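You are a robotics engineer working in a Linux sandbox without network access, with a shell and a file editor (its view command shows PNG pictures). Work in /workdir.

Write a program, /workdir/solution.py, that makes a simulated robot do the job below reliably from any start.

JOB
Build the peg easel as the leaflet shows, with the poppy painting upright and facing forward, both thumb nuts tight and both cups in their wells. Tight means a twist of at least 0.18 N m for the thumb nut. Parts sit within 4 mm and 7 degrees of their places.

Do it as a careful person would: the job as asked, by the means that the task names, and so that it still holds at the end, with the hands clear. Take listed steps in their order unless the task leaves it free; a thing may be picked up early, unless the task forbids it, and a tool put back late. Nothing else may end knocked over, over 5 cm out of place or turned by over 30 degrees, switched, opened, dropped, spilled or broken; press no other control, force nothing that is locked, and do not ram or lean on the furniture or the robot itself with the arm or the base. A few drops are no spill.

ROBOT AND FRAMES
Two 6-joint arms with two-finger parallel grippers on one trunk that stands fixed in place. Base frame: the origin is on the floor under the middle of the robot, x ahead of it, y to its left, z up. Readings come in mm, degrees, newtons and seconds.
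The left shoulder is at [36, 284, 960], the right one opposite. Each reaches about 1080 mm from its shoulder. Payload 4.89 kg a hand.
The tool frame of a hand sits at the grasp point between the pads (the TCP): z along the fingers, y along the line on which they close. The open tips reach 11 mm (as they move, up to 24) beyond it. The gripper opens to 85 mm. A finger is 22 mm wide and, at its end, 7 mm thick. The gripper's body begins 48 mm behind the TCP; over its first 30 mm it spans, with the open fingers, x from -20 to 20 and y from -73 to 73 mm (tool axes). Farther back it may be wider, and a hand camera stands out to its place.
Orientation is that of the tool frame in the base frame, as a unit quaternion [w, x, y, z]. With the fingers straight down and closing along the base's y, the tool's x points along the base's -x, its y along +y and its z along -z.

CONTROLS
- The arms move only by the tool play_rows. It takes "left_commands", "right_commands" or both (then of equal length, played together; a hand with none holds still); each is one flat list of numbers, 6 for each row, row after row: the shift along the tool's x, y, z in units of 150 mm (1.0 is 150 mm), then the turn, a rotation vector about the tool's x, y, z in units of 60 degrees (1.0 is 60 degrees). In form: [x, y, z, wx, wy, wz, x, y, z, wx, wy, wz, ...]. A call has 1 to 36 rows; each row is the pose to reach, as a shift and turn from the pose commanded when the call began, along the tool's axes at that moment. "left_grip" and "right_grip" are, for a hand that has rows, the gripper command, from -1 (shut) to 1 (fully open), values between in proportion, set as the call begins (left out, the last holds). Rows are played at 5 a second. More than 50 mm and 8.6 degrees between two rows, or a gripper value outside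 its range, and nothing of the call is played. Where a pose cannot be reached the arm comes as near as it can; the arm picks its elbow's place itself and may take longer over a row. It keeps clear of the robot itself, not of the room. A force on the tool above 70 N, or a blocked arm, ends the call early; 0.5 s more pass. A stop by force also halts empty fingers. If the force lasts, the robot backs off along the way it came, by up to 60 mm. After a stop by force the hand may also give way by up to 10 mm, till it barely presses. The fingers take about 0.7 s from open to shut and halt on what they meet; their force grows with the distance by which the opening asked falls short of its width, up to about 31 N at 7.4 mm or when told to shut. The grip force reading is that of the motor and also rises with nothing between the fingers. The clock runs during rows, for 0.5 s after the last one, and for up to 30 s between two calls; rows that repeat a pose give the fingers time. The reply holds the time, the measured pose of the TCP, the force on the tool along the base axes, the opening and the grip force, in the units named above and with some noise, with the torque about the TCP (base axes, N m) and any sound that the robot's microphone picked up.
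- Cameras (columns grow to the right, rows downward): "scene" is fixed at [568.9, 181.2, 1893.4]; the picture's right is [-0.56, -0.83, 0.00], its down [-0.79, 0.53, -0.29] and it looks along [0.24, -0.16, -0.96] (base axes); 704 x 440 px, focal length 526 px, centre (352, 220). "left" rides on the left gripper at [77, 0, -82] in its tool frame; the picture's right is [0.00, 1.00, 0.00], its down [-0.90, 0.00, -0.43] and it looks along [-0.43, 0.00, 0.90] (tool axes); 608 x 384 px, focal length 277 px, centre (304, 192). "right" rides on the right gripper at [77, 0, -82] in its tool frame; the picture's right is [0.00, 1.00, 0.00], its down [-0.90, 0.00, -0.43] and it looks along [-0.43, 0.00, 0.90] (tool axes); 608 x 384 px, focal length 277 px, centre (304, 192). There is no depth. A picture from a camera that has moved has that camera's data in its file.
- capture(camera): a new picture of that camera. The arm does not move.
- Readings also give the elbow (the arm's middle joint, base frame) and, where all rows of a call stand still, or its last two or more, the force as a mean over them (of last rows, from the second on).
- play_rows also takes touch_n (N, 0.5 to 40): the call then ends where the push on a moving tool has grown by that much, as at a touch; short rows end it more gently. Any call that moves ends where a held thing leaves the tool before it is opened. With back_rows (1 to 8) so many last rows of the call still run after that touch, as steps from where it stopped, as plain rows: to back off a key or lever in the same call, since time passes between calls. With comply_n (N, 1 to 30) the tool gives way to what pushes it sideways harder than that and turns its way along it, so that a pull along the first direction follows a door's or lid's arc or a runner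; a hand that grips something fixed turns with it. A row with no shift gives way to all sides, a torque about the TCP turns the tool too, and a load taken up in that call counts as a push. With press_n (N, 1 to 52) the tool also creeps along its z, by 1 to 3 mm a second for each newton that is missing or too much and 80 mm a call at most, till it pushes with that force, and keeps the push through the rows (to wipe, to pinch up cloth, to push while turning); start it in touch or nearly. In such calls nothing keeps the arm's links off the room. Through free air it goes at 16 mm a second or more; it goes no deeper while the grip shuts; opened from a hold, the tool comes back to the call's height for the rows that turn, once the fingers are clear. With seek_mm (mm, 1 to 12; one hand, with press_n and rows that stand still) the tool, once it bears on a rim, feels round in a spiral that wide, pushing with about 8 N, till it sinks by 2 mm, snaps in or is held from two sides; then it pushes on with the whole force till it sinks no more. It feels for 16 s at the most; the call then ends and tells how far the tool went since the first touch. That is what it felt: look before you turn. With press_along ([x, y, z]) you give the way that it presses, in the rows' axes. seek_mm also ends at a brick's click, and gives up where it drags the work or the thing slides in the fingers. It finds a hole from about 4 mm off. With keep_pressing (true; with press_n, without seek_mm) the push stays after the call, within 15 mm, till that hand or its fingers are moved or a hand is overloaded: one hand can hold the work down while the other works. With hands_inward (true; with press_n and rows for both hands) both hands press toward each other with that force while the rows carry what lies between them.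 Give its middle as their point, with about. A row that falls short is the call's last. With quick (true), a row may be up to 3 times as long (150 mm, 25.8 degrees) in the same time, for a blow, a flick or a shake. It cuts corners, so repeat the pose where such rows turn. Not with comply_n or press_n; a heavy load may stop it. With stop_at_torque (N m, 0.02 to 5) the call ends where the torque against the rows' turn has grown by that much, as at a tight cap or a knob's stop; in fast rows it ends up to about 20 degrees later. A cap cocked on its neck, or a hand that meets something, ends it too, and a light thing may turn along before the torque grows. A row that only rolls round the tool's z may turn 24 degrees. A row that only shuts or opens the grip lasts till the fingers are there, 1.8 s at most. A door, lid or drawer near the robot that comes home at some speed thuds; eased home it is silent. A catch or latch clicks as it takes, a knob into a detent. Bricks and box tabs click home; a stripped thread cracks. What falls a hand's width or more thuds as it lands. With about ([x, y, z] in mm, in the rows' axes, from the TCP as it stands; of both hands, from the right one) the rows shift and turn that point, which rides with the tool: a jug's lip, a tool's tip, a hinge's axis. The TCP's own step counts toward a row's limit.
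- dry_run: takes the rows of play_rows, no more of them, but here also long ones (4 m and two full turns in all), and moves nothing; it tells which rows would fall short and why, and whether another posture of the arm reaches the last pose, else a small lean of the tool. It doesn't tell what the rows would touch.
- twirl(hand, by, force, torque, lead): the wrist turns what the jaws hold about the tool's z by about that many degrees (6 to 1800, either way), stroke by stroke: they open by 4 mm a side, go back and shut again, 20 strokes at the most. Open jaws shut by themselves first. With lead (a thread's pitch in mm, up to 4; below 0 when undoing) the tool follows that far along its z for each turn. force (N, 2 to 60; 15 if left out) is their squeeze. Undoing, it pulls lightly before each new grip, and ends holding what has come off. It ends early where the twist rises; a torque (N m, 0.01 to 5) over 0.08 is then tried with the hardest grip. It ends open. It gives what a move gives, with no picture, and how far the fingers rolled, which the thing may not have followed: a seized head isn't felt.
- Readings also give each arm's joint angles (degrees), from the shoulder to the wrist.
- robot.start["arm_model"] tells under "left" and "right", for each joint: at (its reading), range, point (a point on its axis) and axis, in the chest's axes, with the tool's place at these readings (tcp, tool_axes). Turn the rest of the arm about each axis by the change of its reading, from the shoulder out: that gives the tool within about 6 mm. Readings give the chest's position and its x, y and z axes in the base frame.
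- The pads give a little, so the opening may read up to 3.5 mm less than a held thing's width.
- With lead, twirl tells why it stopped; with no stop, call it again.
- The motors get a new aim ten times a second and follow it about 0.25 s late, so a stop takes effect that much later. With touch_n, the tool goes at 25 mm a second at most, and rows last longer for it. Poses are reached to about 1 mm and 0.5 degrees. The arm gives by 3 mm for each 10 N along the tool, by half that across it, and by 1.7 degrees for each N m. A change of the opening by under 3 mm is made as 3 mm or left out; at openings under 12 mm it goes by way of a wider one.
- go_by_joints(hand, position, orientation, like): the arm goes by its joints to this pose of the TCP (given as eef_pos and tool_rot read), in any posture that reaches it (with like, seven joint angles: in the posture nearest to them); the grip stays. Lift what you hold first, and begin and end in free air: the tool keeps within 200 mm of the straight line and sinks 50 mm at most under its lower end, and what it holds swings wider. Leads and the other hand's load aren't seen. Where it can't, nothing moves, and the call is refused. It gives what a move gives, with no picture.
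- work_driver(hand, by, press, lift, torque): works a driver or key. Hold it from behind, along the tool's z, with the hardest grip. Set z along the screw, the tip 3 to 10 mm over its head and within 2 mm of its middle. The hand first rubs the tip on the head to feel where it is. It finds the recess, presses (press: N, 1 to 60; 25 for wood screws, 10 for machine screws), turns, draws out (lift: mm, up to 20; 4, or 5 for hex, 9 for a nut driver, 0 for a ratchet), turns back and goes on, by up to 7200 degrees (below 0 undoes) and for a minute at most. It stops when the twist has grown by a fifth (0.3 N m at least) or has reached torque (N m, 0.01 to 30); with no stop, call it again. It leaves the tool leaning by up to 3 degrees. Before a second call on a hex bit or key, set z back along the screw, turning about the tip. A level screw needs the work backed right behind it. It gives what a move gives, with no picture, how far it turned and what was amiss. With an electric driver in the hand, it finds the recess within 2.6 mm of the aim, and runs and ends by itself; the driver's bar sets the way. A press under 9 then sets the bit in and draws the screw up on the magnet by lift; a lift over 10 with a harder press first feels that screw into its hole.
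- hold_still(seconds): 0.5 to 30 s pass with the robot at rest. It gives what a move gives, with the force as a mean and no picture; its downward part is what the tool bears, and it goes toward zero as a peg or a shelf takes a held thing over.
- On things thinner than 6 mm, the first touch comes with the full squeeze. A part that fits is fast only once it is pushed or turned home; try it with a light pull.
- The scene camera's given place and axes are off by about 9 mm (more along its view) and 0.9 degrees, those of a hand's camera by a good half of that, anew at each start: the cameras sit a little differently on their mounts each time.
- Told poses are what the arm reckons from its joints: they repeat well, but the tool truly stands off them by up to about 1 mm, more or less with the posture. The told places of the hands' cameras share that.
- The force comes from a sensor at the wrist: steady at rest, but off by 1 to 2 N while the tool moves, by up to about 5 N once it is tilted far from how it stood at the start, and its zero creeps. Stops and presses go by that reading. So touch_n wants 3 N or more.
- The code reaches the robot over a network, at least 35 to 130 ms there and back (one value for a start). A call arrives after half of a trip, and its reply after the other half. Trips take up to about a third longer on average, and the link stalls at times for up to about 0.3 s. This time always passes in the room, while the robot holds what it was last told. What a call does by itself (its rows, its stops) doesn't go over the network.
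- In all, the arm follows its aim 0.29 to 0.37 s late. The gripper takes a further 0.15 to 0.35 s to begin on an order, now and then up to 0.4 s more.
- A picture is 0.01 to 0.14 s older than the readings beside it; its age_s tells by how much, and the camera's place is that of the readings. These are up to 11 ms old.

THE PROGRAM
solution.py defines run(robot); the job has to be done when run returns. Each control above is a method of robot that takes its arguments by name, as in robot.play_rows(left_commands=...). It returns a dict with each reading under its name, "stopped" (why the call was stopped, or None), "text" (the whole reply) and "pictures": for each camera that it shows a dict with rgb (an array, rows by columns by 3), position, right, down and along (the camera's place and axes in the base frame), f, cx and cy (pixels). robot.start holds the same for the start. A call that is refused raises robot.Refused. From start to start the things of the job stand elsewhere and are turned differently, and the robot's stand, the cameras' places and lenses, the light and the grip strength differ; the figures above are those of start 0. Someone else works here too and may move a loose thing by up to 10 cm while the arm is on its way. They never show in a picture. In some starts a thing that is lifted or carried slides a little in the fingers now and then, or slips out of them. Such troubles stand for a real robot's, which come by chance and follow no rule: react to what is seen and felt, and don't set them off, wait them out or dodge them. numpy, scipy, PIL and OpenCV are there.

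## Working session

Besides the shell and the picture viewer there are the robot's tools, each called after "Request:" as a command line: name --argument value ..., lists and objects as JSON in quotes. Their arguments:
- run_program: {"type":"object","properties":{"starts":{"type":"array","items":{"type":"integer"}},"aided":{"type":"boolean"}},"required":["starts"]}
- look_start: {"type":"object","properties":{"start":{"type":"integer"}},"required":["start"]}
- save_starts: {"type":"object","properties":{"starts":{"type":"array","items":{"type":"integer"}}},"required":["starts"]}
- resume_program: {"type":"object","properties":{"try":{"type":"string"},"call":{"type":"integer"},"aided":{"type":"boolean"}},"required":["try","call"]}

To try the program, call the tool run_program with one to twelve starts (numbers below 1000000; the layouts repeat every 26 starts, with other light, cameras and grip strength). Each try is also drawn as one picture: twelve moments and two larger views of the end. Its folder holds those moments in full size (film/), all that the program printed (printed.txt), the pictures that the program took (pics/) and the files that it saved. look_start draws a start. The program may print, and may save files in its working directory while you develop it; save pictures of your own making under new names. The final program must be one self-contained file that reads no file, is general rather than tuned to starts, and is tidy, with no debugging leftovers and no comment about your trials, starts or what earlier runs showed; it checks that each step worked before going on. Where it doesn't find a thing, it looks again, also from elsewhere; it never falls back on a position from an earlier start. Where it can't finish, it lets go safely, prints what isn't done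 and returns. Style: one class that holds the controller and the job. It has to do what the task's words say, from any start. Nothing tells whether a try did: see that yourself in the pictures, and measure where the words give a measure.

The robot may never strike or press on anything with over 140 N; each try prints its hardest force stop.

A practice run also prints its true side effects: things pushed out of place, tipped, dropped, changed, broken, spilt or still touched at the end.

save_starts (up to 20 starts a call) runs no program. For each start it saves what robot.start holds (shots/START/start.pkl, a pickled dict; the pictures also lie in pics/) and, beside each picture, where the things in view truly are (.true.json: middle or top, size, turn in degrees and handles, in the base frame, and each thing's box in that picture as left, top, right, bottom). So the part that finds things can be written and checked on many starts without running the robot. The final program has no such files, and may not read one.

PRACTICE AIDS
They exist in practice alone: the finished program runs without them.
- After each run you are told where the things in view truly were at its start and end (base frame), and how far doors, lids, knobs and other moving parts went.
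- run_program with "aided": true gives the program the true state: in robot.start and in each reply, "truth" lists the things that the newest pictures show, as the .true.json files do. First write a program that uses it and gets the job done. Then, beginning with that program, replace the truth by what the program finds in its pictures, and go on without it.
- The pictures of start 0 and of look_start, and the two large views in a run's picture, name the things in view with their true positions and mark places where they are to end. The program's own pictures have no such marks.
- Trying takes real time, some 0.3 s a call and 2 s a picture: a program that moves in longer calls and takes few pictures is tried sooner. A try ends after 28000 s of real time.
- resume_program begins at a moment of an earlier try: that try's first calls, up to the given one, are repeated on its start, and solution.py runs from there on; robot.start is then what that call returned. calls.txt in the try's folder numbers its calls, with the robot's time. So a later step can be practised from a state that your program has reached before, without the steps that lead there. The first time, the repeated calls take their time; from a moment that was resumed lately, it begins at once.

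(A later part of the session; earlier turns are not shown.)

Request:
run_program --starts '[2054,2056,2060,2061,2062,2063,2064,2065,2066,2067,2068,2069]' --aided true

```text
start 2054: the program ran to its end; ended at 3751 s after 1950 calls; force stops 0; side effects: none; picture: runs/081_start2054/film.png
truly, at the start (base frame, mm): easel base middle [813.0, -14.0, 770.0], turned 0.0 degrees; easel upright middle [863.0, 205.0, 754.0], turned -90.0 degrees; easel peg middle [776.0, 379.0, 762.0], turned 1.0 degrees; dipper cup middle [703.0, 284.0, 759.0], turned 102.0 degrees; easel upright middle [863.0, 149.0, 754.0], turned -90.0 degrees; easel peg middle [819.0, 416.0, 748.0], turned 96.0 degrees; dipper cup middle [699.0, -348.0, 759.0], turned 149.0 degrees; canvas ledge middle [861.0, -203.0, 760.0], turned -1.0 degrees; poppy field painting middle [857.0, -387.0, 811.0], turned 179.0 degrees; top canvas holder middle [904.0, -294.0, 757.0], turned -1.0 degrees; head rail middle [900.0, 265.0, 754.0], turned 0.0 degrees; thumb nut middle [947.0, 404.0, 747.0], turned 102.0 degrees; thumb nut middle [882.0, 384.0, 747.0], turned 45.0 degrees; ledge parts board middle [859.0, -292.0, 753.0], turned -91.0 degrees; upright parts board middle [860.0, 245.0, 758.0], turned -90.0 degrees
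truly, at the end (base frame, mm): easel base middle [808.0, -43.0, 770.0], turned 80.0 degrees; easel upright middle [783.0, 23.0, 892.0], turned 79.0 degrees; easel peg middle [823.0, 17.0, 815.0], turned 81.0 degrees; dipper cup middle [747.0, -227.0, 761.0], turned 75.0 degrees; easel upright middle [762.0, -95.0, 892.0], turned 79.0 degrees; easel peg middle [817.0, -80.0, 748.0], turned 137.0 degrees; dipper cup middle [878.0, -101.0, 775.0], turned -47.0 degrees; canvas ledge middle [797.0, -41.0, 829.0], turned 80.0 degrees; poppy field painting middle [788.0, -39.0, 899.0], turned 81.0 degrees; top canvas holder middle [768.0, -35.0, 964.0], turned 81.0 degrees; head rail middle [748.0, -32.0, 1002.0], turned -100.0 degrees; thumb nut middle [736.0, -90.0, 1017.0], turned -70.0 degrees; thumb nut middle [757.0, 27.0, 1017.0], turned 114.0 degrees
Setback: the cup does not go in.
Setback: the cup does not go in.
Setback: the easel is not where it was.
Setback: the cup does not go in.
Setback: the cup is not seen on the easel.
Setback: the cup is not seen on the easel.
Setback: no clear way for the right hand.
Setback: the right hand fell short of its goal.
Cannot go on: too many setbacks.
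Not done: peg, peg, cup, cup

start 2056: the program ran to its end; ended at 2101 s after 1005 calls; force stops 0; side effects: none; picture: runs/081_start2056/film.png
truly, at the start (base frame, mm): easel base middle [784.0, -111.0, 770.0], turned 88.0 degrees; easel upright middle [813.0, 105.0, 754.0], turned -90.0 degrees; easel peg middle [750.0, 224.0, 754.0], turned -59.0 degrees; dipper cup middle [679.0, 160.0, 761.0], turned -126.0 degrees; easel upright middle [813.0, 49.0, 754.0], turned -90.0 degrees; easel peg middle [846.0, 296.0, 748.0], turned 56.0 degrees; dipper cup middle [653.0, -292.0, 759.0], turned -169.0 degrees; canvas ledge middle [810.0, -316.0, 760.0], turned 0.0 degrees; poppy field painting middle [810.0, -500.0, 811.0], turned 180.0 degrees; top canvas holder middle [855.0, -406.0, 757.0], turned 0.0 degrees; head rail middle [804.0, 176.0, 754.0], turned -178.0 degrees; thumb nut middle [902.0, 291.0, 747.0], turned 155.0 degrees; thumb nut middle [745.0, 273.0, 753.0], turned -178.0 degrees; upright parts board middle [810.0, 145.0, 758.0], turned -90.0 degrees; ledge parts board middle [810.0, -405.0, 753.0], turned -90.0 degrees
truly, at the end (base frame, mm): easel base middle [757.0, -115.0, 770.0], turned 75.0 degrees; easel upright middle [738.0, -48.0, 892.0], turned 75.0 degrees; dipper cup middle [845.0, -92.0, 775.0], turned -6.0 degrees; easel upright middle [707.0, -164.0, 892.0], turned 75.0 degrees; dipper cup middle [822.0, -178.0, 775.0], turned 119.0 degrees; canvas ledge middle [744.0, -112.0, 838.0], turned 75.0 degrees; poppy field painting middle [735.0, -109.0, 908.0], turned 75.0 degrees; top canvas holder middle [716.0, -104.0, 973.0], turned 75.0 degrees; head rail middle [698.0, -99.0, 1002.0],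 turned 75.0 degrees; thumb nut middle [712.0, -41.0, 1017.0], turned -44.0 degrees; thumb nut middle [681.0, -158.0, 1017.0], turned 69.0 degrees; ledge parts board middle [810.0, -405.0, 753.0], turned -90.0 degrees
The easel is built.

start 2060: the program ran to its end; ended at 1413 s after 786 calls; force stops 0; side effects: none; picture: runs/081_start2060/film.png
truly, at the start (base frame, mm): easel base middle [866.0, -31.0, 770.0], turned 86.0 degrees; easel upright middle [813.0, 205.0, 754.0], turned -90.0 degrees; easel peg middle [659.0, 354.0, 749.0], turned -79.0 degrees; dipper cup middle [648.0, 286.0, 758.0], turned 81.0 degrees; easel upright middle [813.0, 149.0, 754.0], turned -90.0 degrees; easel peg middle [890.0, 393.0, 762.0], turned 146.0 degrees; dipper cup middle [709.0, -340.0, 761.0], turned 134.0 degrees; canvas ledge middle [810.0, -216.0, 760.0], turned 0.0 degrees; poppy field painting middle [810.0, -400.0, 811.0], turned 180.0 degrees; top canvas holder middle [855.0, -306.0, 757.0], turned 0.0 degrees; head rail middle [850.0, 265.0, 754.0], turned 0.0 degrees; thumb nut middle [803.0, 390.0, 753.0], turned 1.0 degrees; thumb nut middle [790.0, 313.0, 753.0], turned -125.0 degrees; upright parts board middle [810.0, 245.0, 758.0], turned -90.0 degrees; ledge parts board middle [810.0, -305.0, 753.0], turned -90.0 degrees
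truly, at the end (base frame, mm): easel base middle [963.0, -31.0, 770.0], turned 87.0 degrees; easel upright middle [813.0, 205.0, 754.0], turned -90.0 degrees; easel peg middle [660.0, 354.0, 749.0], turned -82.0 degrees; dipper cup middle [648.0, 286.0, 758.0], turned 81.0 degrees; easel upright middle [796.0, 451.0, 748.0], turned 90.0 degrees; easel peg middle [890.0, 393.0, 762.0], turned 146.0 degrees; dipper cup middle [709.0, -340.0, 761.0], turned 134.0 degrees; canvas ledge middle [750.0, -495.0, 754.0], turned 0.0 degrees; poppy field painting middle [810.0, -400.0, 811.0], turned 180.0 degrees; top canvas holder middle [840.0, -271.0, 757.0], turned 180.0 degrees; head rail middle [850.0, 265.0, 754.0], turned 0.0 degrees; thumb nut middle [803.0, 390.0, 753.0], turned 1.0 degrees; thumb nut middle [790.0, 313.0, 753.0], turned -125.0 degrees
Setback: the base is no longer where it was.
Setback: the base cannot be carried to its place.
Setback: the base cannot be carried to its place.
Setback: the base cannot be carried to its place.
Setback: the base cannot be carried to its place.
Setback: the base cannot be carried to its place.
Setback: the base cannot be carried to its place.
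Setback: the base cannot be carried to its place.
Cannot go on: too many setbacks.
Not done: upright, upright, peg, peg, ledge, painting, holder, rail, nut, nut, cup, cup

start 2061: the program ran to its end; ended at 1851 s after 925 calls; force stops 0; side effects: none; picture: runs/081_start2061/film.png
truly, at the start (base frame, mm): easel base middle [861.0, 71.0, 770.0], turned -95.0 degrees; easel upright middle [863.0, 305.0, 754.0], turned -90.0 degrees; easel peg middle [737.0, 428.0, 754.0], turned -151.0 degrees; dipper cup middle [766.0, 382.0, 761.0], turned 77.0 degrees; easel upright middle [863.0, 249.0, 754.0], turned -90.0 degrees; easel peg middle [940.0, 481.0, 762.0], turned 79.0 degrees; dipper cup middle [794.0, -187.0, 761.0], turned -126.0 degrees; canvas ledge middle [868.0, -109.0, 760.0], turned 0.0 degrees; poppy field painting middle [866.0, -293.0, 811.0], turned 180.0 degrees; top canvas holder middle [912.0, -199.0, 757.0], turned 0.0 degrees; head rail middle [900.0, 365.0, 754.0], turned 0.0 degrees; thumb nut middle [735.0, 480.0, 751.0], turned 173.0 degrees; thumb nut middle [841.0, 412.0, 753.0], turned -47.0 degrees
truly, at the end (base frame, mm): easel base middle [799.0, 90.0, 770.0], turned 98.0 degrees; easel upright middle [755.0, 145.0, 892.0], turned 97.0 degrees; dipper cup middle [882.0, 56.0, 775.0], turned 68.0 degrees; easel upright middle [771.0, 26.0, 892.0], turned 98.0 degrees; dipper cup middle [870.0, 146.0, 775.0], turned 124.0 degrees; canvas ledge middle [785.0, 88.0, 838.0], turned 98.0 degrees; poppy field painting middle [777.0, 87.0, 908.0], turned 98.0 degrees; top canvas holder middle [757.0, 85.0, 973.0], turned 98.0 degrees; head rail middle [738.0, 82.0, 1002.0], turned -82.0 degrees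; thumb nut middle [729.0, 141.0, 1017.0], turned -19.0 degrees; thumb nut middle [745.0, 23.0, 1017.0], turned -155.0 degrees
Setback: the right arm was stopped: stopped in row 7 (right hand): the held thing left the tool; the commanded pose is now the measured one.
The easel is built.

start 2062: the program ran to its end; ended at 2066 s after 946 calls; force stops 0; side effects: none; picture: runs/081_start2062/film.png
truly, at the start (base frame, mm): easel base middle [819.0, -130.0, 770.0], turned -90.0 degrees; easel upright middle [816.0, 106.0, 754.0], turned -84.0 degrees; easel peg middle [853.0, 240.0, 772.0], turned -84.0 degrees; dipper cup middle [702.0, 160.0, 761.0], turned -84.0 degrees; easel upright middle [821.0, 50.0, 754.0], turned -84.0 degrees; easel peg middle [802.0, 224.0, 754.0], turned -97.0 degrees; dipper cup middle [657.0, -403.0, 761.0], turned -136.0 degrees; canvas ledge middle [786.0, -305.0, 760.0], turned 3.0 degrees; poppy field painting middle [797.0, -489.0, 811.0], turned -177.0 degrees; top canvas holder middle [836.0, -392.0, 757.0], turned 3.0 degrees; head rail middle [847.0, 169.0, 754.0], turned 6.0 degrees; thumb nut middle [813.0, 282.0, 751.0], turned 143.0 degrees; thumb nut middle [754.0, 266.0, 753.0], turned 178.0 degrees; ledge parts board middle [791.0, -394.0, 753.0], turned -87.0 degrees
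truly, at the end (base frame, mm): easel base middle [757.0, -126.0, 770.0], turned 75.0 degrees; easel upright middle [739.0, -59.0, 892.0], turned 75.0 degrees; dipper cup middle [845.0, -102.0, 775.0], turned 95.0 degrees; easel upright middle [708.0, -175.0, 892.0], turned 74.0 degrees; dipper cup middle [821.0, -189.0, 775.0], turned 163.0 degrees; canvas ledge middle [745.0, -122.0, 838.0], turned 75.0 degrees; poppy field painting middle [737.0, -119.0, 908.0], turned 75.0 degrees; top canvas holder middle [718.0, -115.0, 973.0], turned 75.0 degrees; head rail middle [700.0, -111.0, 1002.0], turned -105.0 degrees; thumb nut middle [714.0, -52.0, 1017.0], turned -76.0 degrees; thumb nut middle [683.0, -168.0, 1017.0], turned 56.0 degrees; ledge parts board middle [791.0, -394.0, 753.0], turned -87.0 degrees
The easel is built.

start 2063: the program ran to its end; ended at 2009 s after 965 calls; force stops 0; side effects: none; picture: runs/081_start2063/film.png
truly, at the start (base frame, mm): easel base middle [847.0, -71.0, 770.0], turned -91.0 degrees; easel upright middle [813.0, 155.0, 754.0], turned -90.0 degrees; easel peg middle [896.0, 334.0, 762.0], turned -146.0 degrees; dipper cup middle [705.0, 220.0, 761.0], turned -90.0 degrees; easel upright middle [813.0, 99.0, 754.0], turned -90.0 degrees; easel peg middle [893.0, 247.0, 754.0], turned -87.0 degrees; dipper cup middle [683.0, -320.0, 761.0], turned 179.0 degrees; canvas ledge middle [792.0, -252.0, 760.0], turned -1.0 degrees; poppy field painting middle [790.0, -436.0, 811.0], turned 179.0 degrees; top canvas holder middle [836.0, -342.0, 757.0], turned -1.0 degrees; head rail middle [650.0, 272.0, 752.0], turned 82.0 degrees; thumb nut middle [823.0, 253.0, 753.0], turned -112.0 degrees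; thumb nut middle [843.0, 341.0, 747.0], turned -82.0 degrees; ledge parts board middle [791.0, -341.0, 753.0], turned -91.0 degrees
truly, at the end (base frame, mm): easel base middle [759.0, -61.0, 770.0], turned 81.0 degrees; easel upright middle [733.0, 4.0, 892.0], turned 81.0 degrees; dipper cup middle [844.0, -28.0, 775.0], turned 171.0 degrees; easel upright middle [715.0, -115.0, 892.0], turned 80.0 degrees; dipper cup middle [830.0, -117.0, 775.0], turned 111.0 degrees; canvas ledge middle [746.0, -59.0, 838.0], turned 82.0 degrees; poppy field painting middle [737.0, -58.0, 908.0], turned 82.0 degrees; top canvas holder middle [718.0, -55.0, 973.0], turned 81.0 degrees; head rail middle [700.0, -52.0, 1002.0], turned -98.0 degrees; thumb nut middle [690.0, -111.0, 1017.0], turned 110.0 degrees; thumb nut middle [707.0, 7.0, 1017.0], turned 81.0 degrees; ledge parts board middle [791.0, -341.0, 753.0], turned -91.0 degrees
Setback: the left arm was stopped: stopped in row 5 (left hand): the held thing left the tool; the commanded pose is now the measured one.
The easel is built.

start 2064: the program ran to its end; ended at 1747 s after 832 calls; force stops 0; side effects: none; picture: runs/081_start2064/film.png
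truly, at the start (base frame, mm): easel base middle [876.0, -24.0, 770.0], turned -4.0 degrees; easel upright middle [863.0, 205.0, 754.0], turned -90.0 degrees; easel peg middle [824.0, 331.0, 754.0], turned -88.0 degrees; dipper cup middle [713.0, 259.0, 761.0], turned -78.0 degrees; easel upright middle [863.0, 149.0, 754.0], turned -90.0 degrees; easel peg middle [883.0, 391.0, 762.0], turned 128.0 degrees; dipper cup middle [721.0, -272.0, 761.0], turned 81.0 degrees; canvas ledge middle [859.0, -198.0, 760.0], turned 2.0 degrees; poppy field painting middle [864.0, -382.0, 811.0], turned -178.0 degrees; top canvas holder middle [906.0, -287.0, 757.0], turned 2.0 degrees; head rail middle [900.0, 265.0, 754.0], turned 0.0 degrees; thumb nut middle [968.0, 384.0, 747.0], turned -79.0 degrees; thumb nut middle [760.0, 382.0, 750.0], turned 139.0 degrees; upright parts board middle [860.0, 245.0, 758.0], turned -90.0 degrees
truly, at the end (base frame, mm): easel base middle [801.0, -4.0, 770.0], turned 88.0 degrees; easel upright middle [767.0, 57.0, 892.0], turned 88.0 degrees; dipper cup middle [880.0, 40.0, 775.0], turned 177.0 degrees; easel upright middle [764.0, -63.0, 892.0], turned 87.0 degrees; dipper cup middle [878.0, -52.0, 775.0], turned -176.0 degrees; canvas ledge middle [788.0, -3.0, 838.0], turned 88.0 degrees; poppy field painting middle [780.0, -2.0, 908.0], turned 88.0 degrees; top canvas holder middle [760.0, -3.0, 973.0], turned 88.0 degrees; head rail middle [741.0, -2.0, 1002.0], turned -92.0 degrees; thumb nut middle [741.0, 57.0, 1017.0], turned -118.0 degrees; thumb nut middle [738.0, -62.0, 1017.0], turned -60.0 degrees
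The easel is built.

start 2065: the program ran to its end; ended at 2279 s after 1067 calls; force stops 0; side effects: none; picture: runs/081_start2065/film.png
truly, at the start (base frame, mm): easel base middle [832.0, -27.0, 770.0], turned -90.0 degrees; easel upright middle [813.0, 205.0, 754.0], turned -90.0 degrees; easel peg middle [870.0, 305.0, 754.0], turned -79.0 degrees; dipper cup middle [690.0, 269.0, 761.0], turned -143.0 degrees; easel upright middle [813.0, 149.0, 754.0], turned -90.0 degrees; easel peg middle [845.0, 368.0, 754.0], turned -111.0 degrees; dipper cup middle [692.0, -294.0, 761.0], turned 56.0 degrees; canvas ledge middle [781.0, -213.0, 760.0], turned 6.0 degrees; poppy field painting middle [800.0, -396.0, 811.0], turned -174.0 degrees; top canvas holder middle [835.0, -298.0, 757.0], turned 6.0 degrees; head rail middle [850.0, 265.0, 754.0], turned 0.0 degrees; thumb nut middle [702.0, 327.0, 753.0], turned -106.0 degrees; thumb nut middle [915.0, 383.0, 750.0], turned -51.0 degrees; upright parts board middle [810.0, 245.0, 758.0], turned -90.0 degrees
truly, at the end (base frame, mm): easel base middle [758.0, -8.0, 770.0], turned 86.0 degrees; easel upright middle [726.0, 54.0, 892.0], turned 86.0 degrees; dipper cup middle [839.0, 32.0, 775.0], turned -87.0 degrees; easel upright middle [719.0, -65.0, 892.0], turned 86.0 degrees; dipper cup middle [833.0, -56.0, 775.0], turned -8.0 degrees; canvas ledge middle [744.0, -7.0, 838.0], turned 86.0 degrees; poppy field painting middle [736.0, -6.0, 908.0], turned 87.0 degrees; top canvas holder middle [716.0, -5.0, 973.0], turned 87.0 degrees; head rail middle [698.0, -3.0, 1002.0], turned -94.0 degrees; thumb nut middle [692.0, -63.0, 1017.0], turned 99.0 degrees; thumb nut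 middle [700.0, 56.0, 1017.0], turned 101.0 degrees; ledge parts board middle [790.0, -301.0, 753.0], turned -84.0 degrees
Setback: the base was stopped on its way.
Setback: the right arm was stopped: stopped in row 5 (right hand): the held thing left the tool; the commanded pose is now the measured one.
The easel is built.

start 2066: the program ran to its end; ended at 2202 s after 1050 calls; force stops 0; side effects: none; picture: runs/081_start2066/film.png
truly, at the start (base frame, mm): easel base middle [876.0, -131.0, 770.0], turned 9.0 degrees; easel upright middle [926.0, 102.0, 754.0], turned -87.0 degrees; easel peg middle [920.0, 219.0, 754.0], turned -106.0 degrees; dipper cup middle [815.0, 162.0, 761.0], turned -87.0 degrees; easel upright middle [929.0, 46.0, 754.0], turned -87.0 degrees; easel peg middle [780.0, 203.0, 754.0], turned 103.0 degrees; dipper cup middle [784.0, -401.0, 761.0], turned 95.0 degrees; canvas ledge middle [920.0, -313.0, 760.0], turned 1.0 degrees; poppy field painting middle [924.0, -497.0, 811.0], turned -179.0 degrees; top canvas holder middle [920.0, -397.0, 757.0], turned -1.0 degrees; head rail middle [960.0, 164.0, 754.0], turned 3.0 degrees; thumb nut middle [797.0, 261.0, 753.0], turned 3.0 degrees; thumb nut middle [927.0, 279.0, 750.0], turned 69.0 degrees
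truly, at the end (base frame, mm): easel base middle [828.0, -122.0, 770.0], turned 76.0 degrees; easel upright middle [807.0, -56.0, 892.0], turned 76.0 degrees; dipper cup middle [916.0, -97.0, 775.0], turned 4.0 degrees; easel upright middle [779.0, -172.0, 892.0], turned 76.0 degrees; dipper cup middle [893.0, -185.0, 775.0], turned -145.0 degrees; canvas ledge middle [815.0, -119.0, 838.0], turned 76.0 degrees; poppy field painting middle [806.0, -117.0, 908.0], turned 76.0 degrees; top canvas holder middle [786.0, -112.0, 973.0], turned 76.0 degrees; head rail middle [768.0, -108.0, 1002.0], turned -104.0 degrees; thumb nut middle [753.0, -166.0, 1017.0], turned 57.0 degrees; thumb nut middle [781.0, -50.0, 1017.0], turned 113.0 degrees
Setback: the left arm was stopped: stopped in row 14 (left hand): the held thing left the tool; the commanded pose is now the measured one.
The easel is built.

start 2067: the program ran to its end; ended at 2226 s after 1081 calls; force stops 0; side effects: none; picture: runs/081_start2067/film.png
truly, at the start (base frame, mm): easel base middle [830.0, 65.0, 770.0], turned -85.0 degrees; easel upright middle [813.0, 305.0, 754.0], turned -90.0 degrees; easel peg middle [732.0, 390.0, 754.0], turned -36.0 degrees; dipper cup middle [649.0, 430.0, 759.0], turned 38.0 degrees; easel upright middle [813.0, 249.0, 754.0], turned -90.0 degrees; easel peg middle [710.0, 473.0, 754.0], turned -17.0 degrees; dipper cup middle [661.0, -168.0, 761.0], turned -178.0 degrees; canvas ledge middle [804.0, -114.0, 760.0], turned -1.0 degrees; poppy field painting middle [800.0, -298.0, 811.0], turned 179.0 degrees; top canvas holder middle [847.0, -205.0, 757.0], turned -1.0 degrees; head rail middle [850.0, 365.0, 754.0], turned 0.0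 degrees; thumb nut middle [820.0, 429.0, 753.0], turned -176.0 degrees; thumb nut middle [858.0, 491.0, 747.0], turned 138.0 degrees; upright parts board middle [810.0, 345.0, 758.0], turned -90.0 degrees; ledge parts board middle [802.0, -203.0, 753.0], turned -91.0 degrees
truly, at the end (base frame, mm): easel base middle [762.0, 88.0, 770.0], turned 99.0 degrees; easel upright middle [718.0, 142.0, 892.0], turned 98.0 degrees; dipper cup middle [847.0, 57.0, 775.0], turned 128.0 degrees; easel upright middle [736.0, 24.0, 892.0], turned 98.0 degrees; dipper cup middle [832.0, 145.0, 775.0], turned 92.0 degrees; canvas ledge middle [749.0, 86.0, 838.0], turned 99.0 degrees; poppy field painting middle [741.0, 84.0, 908.0], turned 99.0 degrees; top canvas holder middle [722.0, 82.0, 973.0], turned 99.0 degrees; head rail middle [703.0, 79.0, 1002.0], turned -81.0 degrees; thumb nut middle [711.0, 20.0, 1017.0], turned 76.0 degrees; thumb nut middle [692.0, 138.0, 1017.0], turned -43.0 degrees
Setback: the peg is no longer where it was.
Setback: the right arm was stopped: stopped in row 5 (right hand): the held thing left the tool; the commanded pose is now the measured one.
Setback: the left arm was stopped: stopped in row 7 (left hand): the held thing left the tool; the commanded pose is now the measured one.
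The easel is built.

start 2068: the program ran to its end; ended at 859 s after 398 calls; force stops 0; side effects: none; picture: runs/081_start2068/film.png
truly, at the start (base frame, mm): easel base middle [880.0, -30.0, 770.0], turned 83.0 degrees; easel upright middle [863.0, 205.0, 754.0], turned -90.0 degrees; easel peg middle [751.0, 393.0, 762.0], turned -162.0 degrees; dipper cup middle [779.0, 271.0, 761.0], turned 105.0 degrees; easel upright middle [863.0, 149.0, 754.0], turned -90.0 degrees; easel peg middle [797.0, 391.0, 762.0], turned -82.0 degrees; dipper cup middle [799.0, -326.0, 761.0], turned -92.0 degrees; canvas ledge middle [868.0, -214.0, 760.0], turned 1.0 degrees; poppy field painting middle [871.0, -398.0, 811.0], turned -179.0 degrees; top canvas holder middle [715.0, -173.0, 755.0], turned 93.0 degrees; head rail middle [900.0, 265.0, 754.0], turned 0.0 degrees; thumb nut middle [905.0, 385.0, 747.0], turned 151.0 degrees; thumb nut middle [968.0, 380.0, 751.0], turned 90.0 degrees; ledge parts board middle [869.0, -303.0, 753.0], turned -89.0 degrees
truly, at the end (base frame, mm): easel base middle [774.0, 22.0, 770.0], turned 35.0 degrees; easel upright middle [803.0, 85.0, 892.0], turned 35.0 degrees; easel peg middle [816.0, 68.0, 816.0], turned 8.0 degrees; dipper cup middle [779.0, 319.0, 761.0], turned 99.0 degrees; easel upright middle [704.0, 16.0, 892.0], turned 35.0 degrees; easel peg middle [717.0, 0.0, 816.0], turned 30.0 degrees; dipper cup middle [799.0, -326.0, 761.0], turned -92.0 degrees; canvas ledge middle [868.0, -214.0, 760.0], turned 1.0 degrees; poppy field painting middle [871.0, -398.0, 811.0], turned -179.0 degrees; top canvas holder middle [801.0, -495.0, 751.0], turned 0.0 degrees; head rail middle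 [898.0, 301.0, 754.0], turned -7.0 degrees; thumb nut middle [917.0, 419.0, 747.0], turned 150.0 degrees; thumb nut middle [979.0, 409.0, 750.0], turned 104.0 degrees; ledge parts board middle [869.0, -303.0, 753.0], turned -89.0 degrees
Setback: the base was stopped on its way.
Setback: the base was stopped on its way.
Setback: the right hand fell short of its goal.
Setback: the right hand fell short of its goal.
Setback: the right hand fell short of its goal.
Setback: the right hand fell short of its goal.
Setback: the right hand fell short of its goal.
Setback: the right hand fell short of its goal.
Setback: the right hand fell short of its goal.
Cannot go on: too many setbacks.
Cannot go on: the right hand fell short of its goal.
Not done: ledge, painting, holder, rail, nut, nut, cup, cup

start 2069: the program ran to its end; ended at 1898 s after 899 calls; force stops 0; side effects: none; picture: runs/081_start2069/film.png
truly, at the start (base frame, mm): easel base middle [811.0, -126.0, 770.0], turned -92.0 degrees; easel upright middle [813.0, 105.0, 754.0], turned -90.0 degrees; easel peg middle [761.0, 366.0, 748.0], turned 89.0 degrees; dipper cup middle [653.0, 212.0, 759.0], turned 34.0 degrees; easel upright middle [813.0, 49.0, 754.0], turned -90.0 degrees; easel peg middle [877.0, 283.0, 762.0], turned -165.0 degrees; dipper cup middle [668.0, -422.0, 759.0], turned -154.0 degrees; canvas ledge middle [835.0, -309.0, 760.0], turned -3.0 degrees; poppy field painting middle [824.0, -492.0, 811.0], turned 177.0 degrees; top canvas holder middle [874.0, -401.0, 757.0], turned -3.0 degrees; head rail middle [850.0, 165.0, 754.0], turned 0.0 degrees; thumb nut middle [797.0, 283.0, 747.0], turned -31.0 degrees; thumb nut middle [712.0, 294.0, 747.0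], turned 57.0 degrees; upright parts board middle [810.0, 145.0, 758.0], turned -90.0 degrees; ledge parts board middle [829.0, -398.0, 753.0], turned -93.0 degrees
truly, at the end (base frame, mm): easel base middle [758.0, -116.0, 770.0], turned 76.0 degrees; easel upright middle [738.0, -50.0, 892.0], turned 75.0 degrees; dipper cup middle [845.0, -93.0, 775.0], turned 20.0 degrees; easel upright middle [709.0, -165.0, 892.0], turned 75.0 degrees; dipper cup middle [822.0, -179.0, 775.0], turned 132.0 degrees; canvas ledge middle [745.0, -113.0, 838.0], turned 76.0 degrees; poppy field painting middle [736.0, -111.0, 908.0], turned 76.0 degrees; top canvas holder middle [717.0, -106.0, 973.0], turned 75.0 degrees; head rail middle [699.0, -101.0, 1002.0], turned -104.0 degrees; thumb nut middle [713.0, -43.0, 1017.0], turned -158.0 degrees; thumb nut middle [683.0, -159.0, 1017.0], turned -146.0 degrees
Setback: the base is no longer where it was.
The easel is built.
```

```bash
cd /workdir; grep -h VERDICT runs/081_*/log.txt | cut -c1-170; echo; grep -v "pegs \|stroke\|back t" runs/081_start2068/log.txt | awk -F'[][]' '$2>=255' | cut -c1-250 | head -90
```

```text
[1949] VERDICT FAILED upr 1.1 | upr 1.4 | peg 19.6 BAD tilt 15 yaw 0 | peg UNSEEN | led 9.5 BAD tilt 1 yaw 0 | pai 9.6 BAD tilt 1 yaw 1 | hol 9.4 BAD tilt 1 yaw 1 | rai 2
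[1004] VERDICT OK upr 0.6 | upr 0.5 | peg 0.4 | peg 1.5 | led 1.0 | pai 1.6 | hol 1.2 | rai 2.5 | nut 1.3 | nut 0.8 | cup 1.1 | cup 0.5
[785] VERDICT FAILED upright UNSEEN | upright UNSEEN | peg UNSEEN | peg UNSEEN | ledge UNSEEN | painting UNSEEN | holder UNSEEN | rail UNSEEN | nut UNSEEN | nut UNSEEN | 
[924] VERDICT OK upr 1.0 | upr 1.6 | peg 0.6 | peg 0.7 | led 1.6 | pai 1.0 | hol 1.4 | rai 2.9 | nut 1.5 | nut 0.5 | cup 1.1 | cup 0.7
[945] VERDICT OK upr 0.5 | upr 0.6 | peg 1.2 | peg 1.2 | led 0.8 | pai 1.7 | hol 1.0 | rai 0.5 | nut 1.2 | nut 1.2 | cup 0.8 | cup 1.0
[964] VERDICT OK upr 0.7 | upr 0.3 | peg 0.8 | peg 0.5 | led 0.7 | pai 1.1 | hol 0.6 | rai 1.1 | nut 1.5 | nut 1.0 | cup 0.9 | cup 0.9
[831] VERDICT OK upr 1.0 | upr 0.4 | peg 0.6 | peg 0.7 | led 0.8 | pai 1.4 | hol 0.6 | rai 1.4 | nut 0.9 | nut 1.2 | cup 0.3 | cup 2.0
[1066] VERDICT OK upr 1.1 | upr 0.5 | peg 0.4 | peg 1.3 | led 1.5 | pai 1.0 | hol 0.9 | rai 1.8 | nut 0.6 | nut 0.6 | cup 2.4 | cup 0.7
[1049] VERDICT OK upr 1.6 | upr 0.5 | peg 1.3 | peg 0.6 | led 0.9 | pai 1.4 | hol 2.0 | rai 3.1 | nut 0.9 | nut 1.9 | cup 0.4 | cup 1.0
[1080] VERDICT OK upr 0.3 | upr 1.0 | peg 1.2 | peg 0.9 | led 0.7 | pai 0.9 | hol 1.0 | rai 1.1 | nut 1.1 | nut 0.6 | cup 1.2 | cup 0.6
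[397] VERDICT FAILED upr 0.3 | upr 0.8 | peg 1.9 | peg 1.1 | ledge UNSEEN | painting UNSEEN | holder UNSEEN | rail UNSEEN | nut UNSEEN | nut UNSEEN | cup UNSEEN | cup UNS
[898] VERDICT OK upr 0.8 | upr 0.8 | peg 2.4 | peg 0.6 | led 0.9 | pai 1.4 | hol 1.0 | rai 2.2 | nut 0.6 | nut 0.5 | cup 1.3 | cup 1.7

[265]   fit base [-0.16  4.22  0.24  0.18 -0.18  0.65] part  like [0.88 0.41] tops [-0.6  0.3  0. ] [ 0.9 -1.2 -0. ]
[265]   fit base [-0.06 -0.03 -0.09  0.01  0.01 -0.01] part [-0.19  0.49  0.21 -0.13 -1.91 -0.03] like [0.88 0.93 0.76 0.77] tops [-1.   0.6  0.2] [-0.   0.5 -0. ]
[265] EXAMINED peg like 0.81 height 0.3 miss [1.] lean 2.3 HOME
[265]     TRUE easel peg [819.0, -112.0, 815.0] -119.0 81 on mast [59.5 -3.7 55.3]
[265]     TRUE easel peg [797.0, 391.0, 762.0] -82.0 0 on mast [-443.6  -10.8   -0.6]
[265] === install peg t 559.2 real 900
[273] inspect left peg [797.19 390.42 761.66] yaw 0.5 tilt 0.7 like 0.78 3
[273] grasp left peg cost 3.1 open 30 tip [0.  0.  3.5] z [-0.34  0.   -0.94] x [-0.94  0.    0.34] 
[277]   last look peg [0.78 0.8  0.77 0.72] points 36
[279]     l  {'touch_n': 6} pos [801.4 398.3 791.4] F [-0.3 -0.8 -0.4] T [ 0.11 -0.05 -0.03] gap 30.0  
[280]     l  {'left_grip': -1.0} pos [801.4 398.3 791.4] F [-0.2 -0.8  0. ] T [ 0.13 -0.02 -0.02] gap 16.0  
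[282]   grip like 0.76 change [ 0.07  0.25  0.09 -0.25 -0.2  -0.04]
[288]   grip like 0.66 change [ 1.21  0.14  1.    0.11 -0.25  0.08]
[293]   grip2 like 0.64 change [ 1.19 -0.07 -1.46  0.39 -0.52  0.14]
[293]   fit base [ 0.    0.01 -0.    0.   -0.   -0.  ] part [ 0.16  0.07 -0.11  0.1  -0.18  0.07] like [0.94 0.93 0.63 0.57] tops [-0.6  0.4 -0. ] [-1.1  1.6 -0. ]
[300]   grip2 like 0.65 change [-0.32 -0.11  0.27 -0.03  0.8  -0.06]
[300]   fit base [-0.01 -0.    0.   -0.   -0.    0.  ] part [-0.04 -0.03  0.03 -0.14 -0.03 -0.06] like [0.9  0.89 0.93 0.65 0.54 0.58] tops [-0.2  0.3  0.1] [-0.2  0.9 -0.3]
[304]   fit base [-0.02  0.38  0.09  0.02 -0.01 -0.01] part [-0.1   0.13  0.22  0.11 -0.05  0.09] like [0.88 0.87 0.93 0.65 0.54 0.58] tops [-0.1  0.3  0.1] [-0.1  0.9 -0.3]
[308]   fit base [ 0.02 -0.4   0.12 -0.    0.   -0.04] part [ 0.15 -0.05 -0.32 -0.04 -0.26 -0.03] like [0.91 0.88 0.93 0.64 0.54 0.58] tops [-0.4  0.4  0. ] [-0.3  0.9 -0.4]
[308]   aligned [-0.39 -0.31  0.48 -0.14  0.14 -0.16]
[309]     l  {'touch_n': 5} pos [772.9   5.7 836.2] F [-1.6  0.   1.6] T [ 0.03 -0.3  -0.04] gap 15.5  
[309]   left 19.4
[311]   grip2 like 0.61 change [-0.09  0.05  0.3  -0.04 -0.15  0.01]
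[311]   fit base [-0.    0.02 -0.    0.01 -0.   -0.  ] part [-0.06  0.01  0.08 -0.06 -0.05 -0.02] like [0.91 0.87 0.58 0.5 ] tops [-0.7  0.6  0.2] [-0.5  0.9 -0.4]
[311]   entered True 19.5
[312]     l  {'touch_n': 4} pos [789.3   5.9 833.2] F [-1.2  0.7 -0.9] T [ 0.   -0.25 -0.05] gap 15.5  
[312]   left 2.3
[314]   grip2 like 0.5 change [ 0.24  0.11 -0.4  -0.01 -2.25  0.04]
[314]   fit base [ 0.    0.01 -0.    0.    0.    0.  ] part [-0.28  0.03  0.51 -0.06  1.75 -0.01] like [0.82 0.91 0.5  0.26] tops [-0.5  0.8  0.1] [-0.8  1.  -0.4]
[325]   fit base [-0.04  0.12 -0.06 -0.38  0.17 -0.1 ] part  like [0.87 0.92] tops [1.8 0.8 0.4] [ 1.1  0.4 -0. ]
[325]   fit base [ 0.02  0.   -0.02 -0.01  0.   -0.01] part [-0.29 -0.44  3.34 -0.2  -1.49  0.13] like [0.87 0.92 0.7  0.71] tops [2.1 0.9 0.4] [ 1.1  0.4 -0. ]
[325] EXAMINED peg like 0.74 height 3.6 miss [0.2] lean 1.6 not home
[325]     TRUE easel peg [819.0, -112.0, 815.0] -119.0 81 on mast [58.2 -4.3 55.3]
[325]     TRUE easel peg [815.0, 7.0, 816.0] -102.0 81 on mast [-60.8  -7.4  55.2]
[325] PUSH
[326]     l  {'left_grip': -1.0} pos [808.  102.6 860.8] F [-0.3 -1.  -0.7] T [ 0.05 -0.01  0.03] gap 0.0  
[331]     l  {'left_grip': -1.0} pos [734.9   5.8 834.8] F [-1.3  1.2 -1.3] T [ 0.04 -0.14 -0.15] gap 0.0  
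[332]     l  {'touch_n': 4} pos [768.4   6.1 827.6] F [-1.6  0.5 -1.3] T [ 0.07 -0.14 -0.02] gap 0.0  
[343]   fit base [-0.3   2.31 -0.13  0.1  -0.01 -0.5 ] part  like [0.86 0.87] tops [0.3 0.7 0. ] [ 1.2  0.8 -0. ]
[343]   fit base [ 0.04 -0.   -0.04 -0.02 -0.   -0.  ] part [-0.35  0.21  0.34 -0.57 -1.84 -0.54] like [0.86 0.87 0.72 0.68] tops [ 0.5  0.6 -0. ] [ 1.2  0.7 -0. ]
[343] EXAMINED peg like 0.74 height 0.4 miss [0.8] lean 2.2 HOME
[343]     TRUE easel peg [821.0, -112.0, 815.0] -119.0 81 on mast [58.4 -4.  55.5]
[343]     TRUE easel peg [821.0, 8.0, 815.0] -98.0 81 on mast [-61.6  -4.1  55.1]
[343] === move base
[348] inspect right base [805.48 -52.57 769.54] yaw -90.1 tilt 0.2 like 0.95 2
[350] grasp right base cost 5.8 open 62 tip [  5.  -78.5  15.5] z [ 0.5   0.   -0.87] x [-0.87  0.   -0.5 ] 
[354]   last look base [0.96 0.95 0.95] points 335
[356]     r  {'touch_n': 6} pos [727.7 -46.9 774. ] F [-1.2 -0.1  1.3] T [ 0.14 -0.17  0.09] gap 62.5  
[357]     r  {'right_grip': -1.0} pos [727.5 -46.5 774. ] F [-2.5  0.2  0.9] T [ 0.19 -0.47  0.17] gap 48.0  
[360]     r  {} pos [877.3 -28.6 796. ] F [-0.4 -1.6  1.5] T [-0.02 -0.06  0.  ] gap 0.0 stopped in row 12 (right hand): the held thing left the tool 
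[360] SETBACK in move_base : the base was stopped on its way
[360] PRINT Setback: the base was stopped on its way.
[372]   SHORT right [734.11  18.59 962.65] (np.float64(23.189242021099844), np.float64(1.61399286245668))
[372] SETBACK in travel : the right hand fell short of its goal
[372] PRINT Setback: the right hand fell short of its goal.
[373]   SHORT right [ 664.81 -178.79 1215.9 ] (np.float64(20.305964074497382), np.float64(1.5838452455771275))
[373] SETBACK in recover : the right hand fell short of its goal
[373] PRINT Setback: the right hand fell short of its goal.
[380]   SHORT right [734.11  18.59 962.65] (np.float64(31.206632467783813), np.float64(4.9346894836747435))
[380] SETBACK in travel : the right hand fell short of its goal
[380] PRINT Setback: the right hand fell short of its goal.
[381]   SHORT right [ 728.65 -150.88 1142.79] (np.float64(24.694916319831016), np.float64(5.011756862517848))
[381] SETBACK in recover : the right hand fell short of its goal
[381] PRINT Setback: the right hand fell short of its goal.
[388]   SHORT right [734.11  18.59 962.65] (np.float64(33.19192222778623), np.float64(5.765599323298754))
[388] SETBACK in travel : the right hand fell short of its goal
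[388] PRINT Setback: the right hand fell short of its goal.
[389]   SHORT right [ 662.66 -176.42 1134.25] (np.float64(27.62924513797673), np.float64(6.133333318087264))
[389] SETBACK in recover : the right hand fell short of its goal
[389] PRINT Setback: the right hand fell short of its goal.
[396]   SHORT right [734.11  18.59 962.65] (np.float64(29.05708176961267), np.float64(5.897736593635404))
[396] SETBACK in travel : the right hand fell short of its goal
[396] PRINT Setback: the right hand fell short of its goal.
[396] PRINT Cannot go on: too many setbacks.
[397]   SHORT right [ 726.74 -149.22 1141.11] (np.float64(21.880265252306312), np.float64(6.244778449468483))
[397] PRINT Cannot go on: the right hand fell short of its goal.
[397] PRINT Not done: ledge, painting, holder, rail, nut, nut, cup, cup
[397] END t 859.0 real 1233 pics 110
[397] OWN base [801.1  -9.8] 80.5 fast [False, False]
[397] VERDICT FAILED upr 0.3 | upr 0.8 | peg 1.9 | peg 1.1 | ledge UNSEEN | painting UNSEEN | holder UNSEEN | rail UNSEEN | nut UNSEEN | nut UNSEEN | cup UNSEEN | cup UNSEEN
```

```bash
cd /workdir; grep -v "pegs \|stroke\|back t" runs/081_start2054/log.txt | awk -F'[][]' '$2>=840' | grep -v "touch_n': 4} pos" | cut -c1-200 | head -70; echo; grep -v "pegs " runs/081_start2060/log.txt | cut -c1-160 | head -30
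```

```text
[841]   last look nut [0.84 0.83 0.49 0.86] points 56
[843]     l  {'touch_n': 6} pos [882.5 385.7 767.5] F [ 0.6 -0.3  0.9] T [ 0.07  0.05 -0.03] gap 39.7  
[844]     l  {'left_grip': -1.0} pos [882.5 385.3 769.3] F [-0.5 -0.9  3.7] T [-0.02  0.01 -0.03] gap 25.2  
[846]   grip like 0.85 change [ 0.96  0.64  0.85 -0.21  5.4   0.02]
[849]   grip like 0.92 change [ 0.1   0.12  0.1   0.14 -1.22 -0.  ]
[856]   grip2 like 0.82 change [-0.81  0.06  1.14  0.21 -1.61 -0.01]
[856]   fit base [-0.2   0.44  0.54 -0.19 -0.11 -0.05] part [ 0.14 -0.03 -0.21 -0.07  0.32  0.  ] like [0.94 0.8  0.92 0.62] tops [-1.  -0.7  0.1] [0.5 0.4 0. ]
[862]   grip2 like 0.78 change [-0.19  0.06  0.26  0.46 -0.25 -0.01]
[862]   fit base [ 0.02 -0.06 -0.12  0.   -0.01  0.01] part [ 0.06 -0.01  0.03  0.12 -0.79 -0.  ] like [0.92 0.48 0.8  0.91 0.33 0.67] tops [-1.6 -1.   0.5] [-2.3  0.6 -0.6]
[866]   fit base [-0.21 -0.27  0.08  0.07 -0.02  0.05] part [-0.31  0.02  0.44  0.05  0.24 -0.  ] like [0.92 0.48 0.8  0.88 0.3  0.63] tops [-1.4 -1.1  0.2] [-1.5  0.1  0.1]
[870]   fit base [-0.11  0.18 -0.22 -0.09  0.07 -0.05] part [ 0.19 -0.03 -0.28  0.05 -0.5  -0.  ] like [0.94 0.48 0.8  0.88 0.3  0.67] tops [-1.9 -1.   0.6] [-2.1  0.5 -0.5]
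[874]   fit base [ 0.43  0.21 -0.1   0.03 -0.02  0.03] part [ 0.06 -0.   -0.03  0.   -0.1  -0.  ] like [0.93 0.47 0.8  0.9  0.31 0.67] tops [-1.4 -1.3  0.5] [-2.2  0.6 -0.5]
[878]   fit base [-0.28 -0.31  0.2   0.02  0.02 -0.01] part [ 0.07 -0.01 -0.11  0.02  0.47  0.  ] like [0.93 0.49 0.8  0.89 0.29 0.65] tops [-1.4 -1.3  0.5] [-2.1  0.5 -0.5]
[878]   aligned [-0.65 -0.52  0.21 -0.25  0.65 -0.17]
[884]   entered True 6.8
[891]   fit base [ 0.43 -4.47  0.53 -0.   -0.06  0.13] part  like [0.39 0.9 ] tops [-0.4  0.2  0.1] [-0.  0.  0.]
[891]   fit base [-0.08  4.97 -0.   -0.14  0.16 -0.21] part [-1.95  0.32  0.79  0.39 -0.14  0.15] like [0.89 0.91 0.89 0.38] tops [-0.3 -0.4 -0. ] [-0.  0.  0.]
[891] EXAMINED nut like 0.73 height 7.3 miss [2.9] lean 2.7 not home
[891]     TRUE thumb nut [739.0, -66.0, 1018.0] -61.0 12 on mast [-63.6  -2.  263.1]
[891]     TRUE thumb nut [737.0, 53.0, 1023.0] 134.0 12 on mast [ 55.3   0.8 269. ]
[891]   hands left -1 -0.4 nut [ 0.87  0.   -0.48] [0.48 0.   0.87] grip [-0. -0. -1.] [ 0.31  0.95 -0.  ]
[900]   fit base [-0.14 -0.75 -0.56  0.13 -0.39  0.  ] part  like [0.84 0.9  0.87 0.93] tops [-0.4 -0.6 -0. ] [-1.2  0.4 -0. ]
[900]   fit base [ 0.02  0.02  0.17 -0.04  0.04 -0.01] part [-1.41  0.84  5.66 -1.14 -1.7  -0.03] like [0.84 0.9  0.9  0.94 0.85 0.   0.86 0.84] tops [-0.2 -0.5 -0. ] [-1.3  0.4 -0. ]
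[902]     r  {'touch_n': 6} pos [ 787.9 -110.2  838.4] F [2.1 0.9 1.3] T [-0.23  0.21  0.22] gap 68.0  
[903]     r  {'right_grip': -1.0} pos [ 788.2 -110.1  838.3] F [2.1 1.  1.2] T [-0.23  0.2   0.18] gap 54.0  
[906]     l  {'touch_n': 6} pos [ 733.7   54.8 1045.5] F [ 0.4 -0.6  1. ] T [ 0.13  0.07 -0.02] gap 34.0  
[908]     l  {'stop_at_torque': 0.12, 'left_grip': -0.51} pos [ 734.1   54.7 1044.5] F [ 1.  -0.8  0.9] T [0.2  0.14 0.06] gap 25.2  
[910]     l  {'stop_at_torque': 0.12, 'left_grip': -0.51} pos [ 734.1   54.3 1043.3] F [ 0.8 -0.5  0.9] T [0.14 0.06 0.02] gap 25.2  
[912]     l  {'stop_at_torque': 0.12, 'left_grip': -0.51} pos [ 734.6   54.7 1042.7] F [ 1.1 -0.4  1.2] T [0.15 0.13 0.04] gap 25.2  
[914]     l  {'stop_at_torque': 0.12, 'left_grip': -0.51} pos [ 734.7   54.5 1042.4] F [ 1.5 -0.5  1.2] T [0.12 0.19 0.03] gap 25.2  
[916]     l  {'stop_at_torque': 0.12, 'left_grip': -0.51} pos [ 734.6   54.4 1041.4] F [ 1.2 -0.9  0.6] T [0.21 0.16 0.04] gap 25.2  
[918]     l  {'stop_at_torque': 0.12, 'left_grip': -0.51} pos [ 734.6   54.8 1040.4] F [ 1.2 -0.6  0.7] T [0.29 0.07 0.04] gap 25.2  
[920]     l  {'stop_at_torque': 0.12, 'left_grip': -0.51} pos [ 735.    55.  1040.1] F [ 0.8 -0.9  0.7] T [0.22 0.06 0.04] gap 25.2 stopped in row 11 (left hand): the torque grew by the amount asked 
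[925]   tightened True t 1914.2
[930]   fit base [ 1.33 -1.38 -0.18 -0.13  0.23  0.78] part  like [0.91 0.77] tops [ 0.1  1.4 -0.1] [-0.9 -1.1 -0.1]
[930]   fit base [ 0.05  0.02  0.11  0.24 -0.14  0.  ] part [-0.99 -0.55 -1.31  0.26 -0.2   0.01] like [0.92 0.77 0.8  0.77] tops [-0.1 -0.   0. ] [-1.6 -0.8  0.2]
[930] EXAMINED nut like 0.8 height -1.5 miss [0.8] lean 0.3 HOME
[930]     TRUE thumb nut [741.0, -64.0, 1017.0] -61.0 12 on mast [-60.8  -0.  263. ]
[930]     TRUE thumb nut [741.0, 55.0, 1017.0] 123.0 12 on mast [ 58.2   0.4 262.7]
[935]   fit base [-2.33 -0.9  -0.45 -0.58  0.24  0.19] part  like [0.84 0.69] tops [ 0.  -2.4 -0.3] [-0.4 -1.4  0.1]
[935]   fit base [ 0.04 -0.   -0.01 -0.    0.   -0.01] part [-0.36  0.5   3.05 -0.73 -3.64  0.03] like [0.84 0.7  0.68 0.29] tops [ 0.4 -2.2 -0.2] [-0.6 -1.4  0.3]
[935] EXAMINED peg like 0.64 height 2.9 miss [1.2] lean 4.1 not home
[935]     TRUE easel peg [790.0, 56.0, 816.0] 99.0 82 on mast [60.8 -6.2 56.7]
[935]     TRUE easel peg [878.0, -52.0, 771.0] -118.0 63 on mast [-47.1 -82.3  -6.4]
[935] PULL
[935]   hands right 1 7.0 peg [-0.87  0.   -0.48] [-0.48  0.    0.87] grip [ 0.   -0.37  0.93] [ 0.   -0.93 -0.37]
[946]   fit base [ 1.69  2.06  0.04  0.2  -0.31 -0.09] part  like [0.85 0.88 0.84 0.69] tops [ 0.3 -1.8 -0. ] [-0.7 -1.5  0. ]
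[946]   fit base [-0.01  0.02  0.   -0.01  0.01 -0.02] part [-0.32  0.2   3.11  1.36 -4.58  0.04] like [0.85 0.88 0.85 0.69 0.25 0.   0.66 0.32] tops [ 0.3 -2.  -0. ] [-0.7 -1.4  0. ]
[949]     l  {'touch_n': 6} pos [787.6 109.4 838.5] F [1.8 3.4 2.6] T [ 0.18  0.19 -0.36] gap 68.0  
[950]     l  {'left_grip': -1.0} pos [788.4 109.2 838.7] F [1.6 3.3 2.8] T [ 0.2   0.19 -0.43] gap 54.0  
[953]     r  {'touch_n': 6} pos [746.5  56.8 809.4] F [0.2 4.3 2.9] T [-0.19  0.49 -0.58] gap 12.4  
[954]     r  {'touch_n': 3} pos [746.9  56.4 809.2] F [0.  4.2 2.8] T [-0.19  0.53 -0.59] gap 12.4 stopped in row 4 (right hand): TOUCH 
[955]     r  {'right_grip': -1.0} pos [746.9  56.1 809.1] F [0.  2.5 3.1] T [-0.2   0.53 -0.69] gap 6.1  
[967]   fit base [-1.59 -2.54 -0.28 -0.19  0.3   0.38] part  like [0.72 0.79] tops [ 0.1 -0.4 -0. ] [-0.4 -0.8 -0. ]
[967]   fit base [ 0.    0.02  0.02 -0.   -0.01  0.  ] part [-0.98  1.57  0.11 -0.34 -0.81  0.16] like [0.73 0.79 0.27 0.33] tops [ 0.1 -0.5 -0. ] [-0.2 -0.8 -0. ]
[967] EXAMINED peg like 0.58 height 7.0 miss [0.2] lean 3.0 not home
[967]     TRUE easel peg [793.0, 56.0, 816.0] 97.0 83 on mast [60.8 -9.  56.3]
[967]     TRUE easel peg [878.0, -52.0, 771.0] -117.0 63 on mast [-47.5 -81.7  -6. ]
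[975]   fit base [ 2.01  2.93  0.36  0.57 -0.35  0.18] part  like [0.77 0.82] tops [ 0.1 -0.9  0. ] [-0.7 -1.  -0. ]
[975]   fit base [ 0.03 -0.   -0.02 -0.   -0.01  0.  ] part [ 1.04 -0.3  -0.17 -0.21 -0.59 -0.06] like [0.77 0.82 0.05 0.08] tops [ 0.2 -1.   0.2] [-0.6 -1.1 -0. ]
[982]   fit base [-0.17 -0.05  0.01 -0.   -0.   -0.02] part  like [0.78 0.8  0.66 0.52] tops [-0.7 -0.6 -0. ] [-1.3 -0.7  0.2]
[982]   fit base [ 0.06 -0.   -0.02 -0.01 -0.   -0.  ] part [ 0.61 -1.49 -0.54 -0.1   0.02 -0.06] like [0.77 0.81 0.66 0.52 0.05 0.07 0.08 0.02] tops [-0.7 -0.7  0.2] [-1.3 -0.7  0.2]
[982] EXAMINED peg GONE
[982]     TRUE easel peg [793.0, 56.0, 816.0] 97.0 83 on mast [ 59.4 -11.1  55.1]
[982]     TRUE easel peg [878.0, -52.0, 771.0] -117.0 63 on mast [-49.5 -84.3  -5.8]
[989]   fit base [ 0.13 -3.42 -0.11 -0.25  0.04 -0.01] part  like [0.52 0.91] tops [-0.4  0.2  0.2] [-1.  -0.3 -0.5]
[989]   fit base [ 0.04 -0.04 -0.06  0.02  0.02  0.01] part [ 2.44  1.28 -3.97  0.18 -3.66 -0.08] like [0.52 0.91 0.8  0.8 ] tops [-0.7  0.2  0.2] [-1.  -0.4 -0.5]
[989] EXAMINED painting like 0.83 height -4.0 miss [2.9 2.6] lean 3.7 not home
[989]     TRUE poppy field painting [781.0, -6.0, 904.0] 91.0 12 on mast [ -2.4 -14.5 144.9]
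[989]   aside -1.7 True

[0] survey; known []
[28] stock namespace(height=740.0, near=np.float64(610.1225364090456), far=np.float64(980.1225364090456)) [array([-1.21,  5.02,  5.52,  0.44, -0.08,  0.39]), ar
[28] === move base
[33] inspect right base [866.42 -31.34 770.12] yaw 86.3 tilt 0.0 like 0.97 2
[33] grasp right base cost 2.7 open 52 tip [ 0.    8.36 25.66] z [ 0.   -0.21 -0.98] x [1. 0. 0.] 
[36]   last look base [0.06 0.97 0.98] points 416
[36] SETBACK in grasp : the base is no longer where it was
[36] PRINT Setback: the base is no longer where it was.
[42] FIND AGAIN base [867.21 -30.39 771.59] yaw 87.3 tilt 0.0
[48]   found base [962.65 -30.46 769.24] yaw 86.5 tilt 0.0
[53] inspect right base [962.46 -30.6  770.15] yaw 86.6 tilt 0.0 like 0.96 2
[53] === move base
[58] inspect right base [962.38 -30.56 770.28] yaw 86.6 tilt 0.1 like 0.94 2
[58] MAKE ROOM
[62] inspect right ledge [ 809.88 -215.8   760.69] yaw -0.0 tilt 0.1 like 0.83 2
[62] grasp right ledge cost 0.6 open 68 tip [-92.01   0.     6.26] z [ 0.34  0.   -0.94] x [-0.94  0.   -0.34] 
[65]   last look ledge [0.96 0.88 0.76] points 210
[67]     r  {'touch_n': 6} pos [ 711.6 -215.5  771.4] F [-0.1  0.9 -0.4] T [-0.14 -0.01 -0.08] gap 68.0  
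[68]     r  {'right_grip': -1.0} pos [ 711.5 -215.6  771.4] F [-0.3  0.4  0.1] T [-0.1   0.15 -0.09] gap 54.0  
[70]   grip like 0.92 change [-0.93  0.13  0.19  0.21 -0.33  0.08]
[73]   grip like 0.93 change [-0.09  0.08  0.12  0.12 -0.    0.01]
[75]     r  {'touch_n': 4} pos [ 650.9 -495.4  765.4] F [-0.1  1.1  0.7] T [-0.17  0.16 -0.08] gap 54.0 stopped in row 5 (right hand): TOUCH 
[77] === move base
[84] inspect right base [962.47 -30.05 769.62] yaw 86.6 tilt 0.1 like 0.97 2
[84] MAKE ROOM
[89] inspect left upright [813.25 148.14 752.69] yaw -90.2 tilt 90.4 like 0.89 2
[89] grasp left upright cost 0.7 open 34 tip [ 0.   5.5 65. ] z [0. 1. 0.] x [ 0.  0. -1.] 
[96]   last look upright [0.97 0.9  0.89] points 134
[98]     l  {'touch_n': 6} pos [744.  148.3 771.2] F [0.2 0.1 0.2] T [0.01 0.02 0.01] gap 33.5  
[99]     l  {'left_grip': -1.0} pos [744.  148.4 771.1] F [0.3 0.2 0.5] T [-0.02 -0.02  0.  ] gap 20.2  
```

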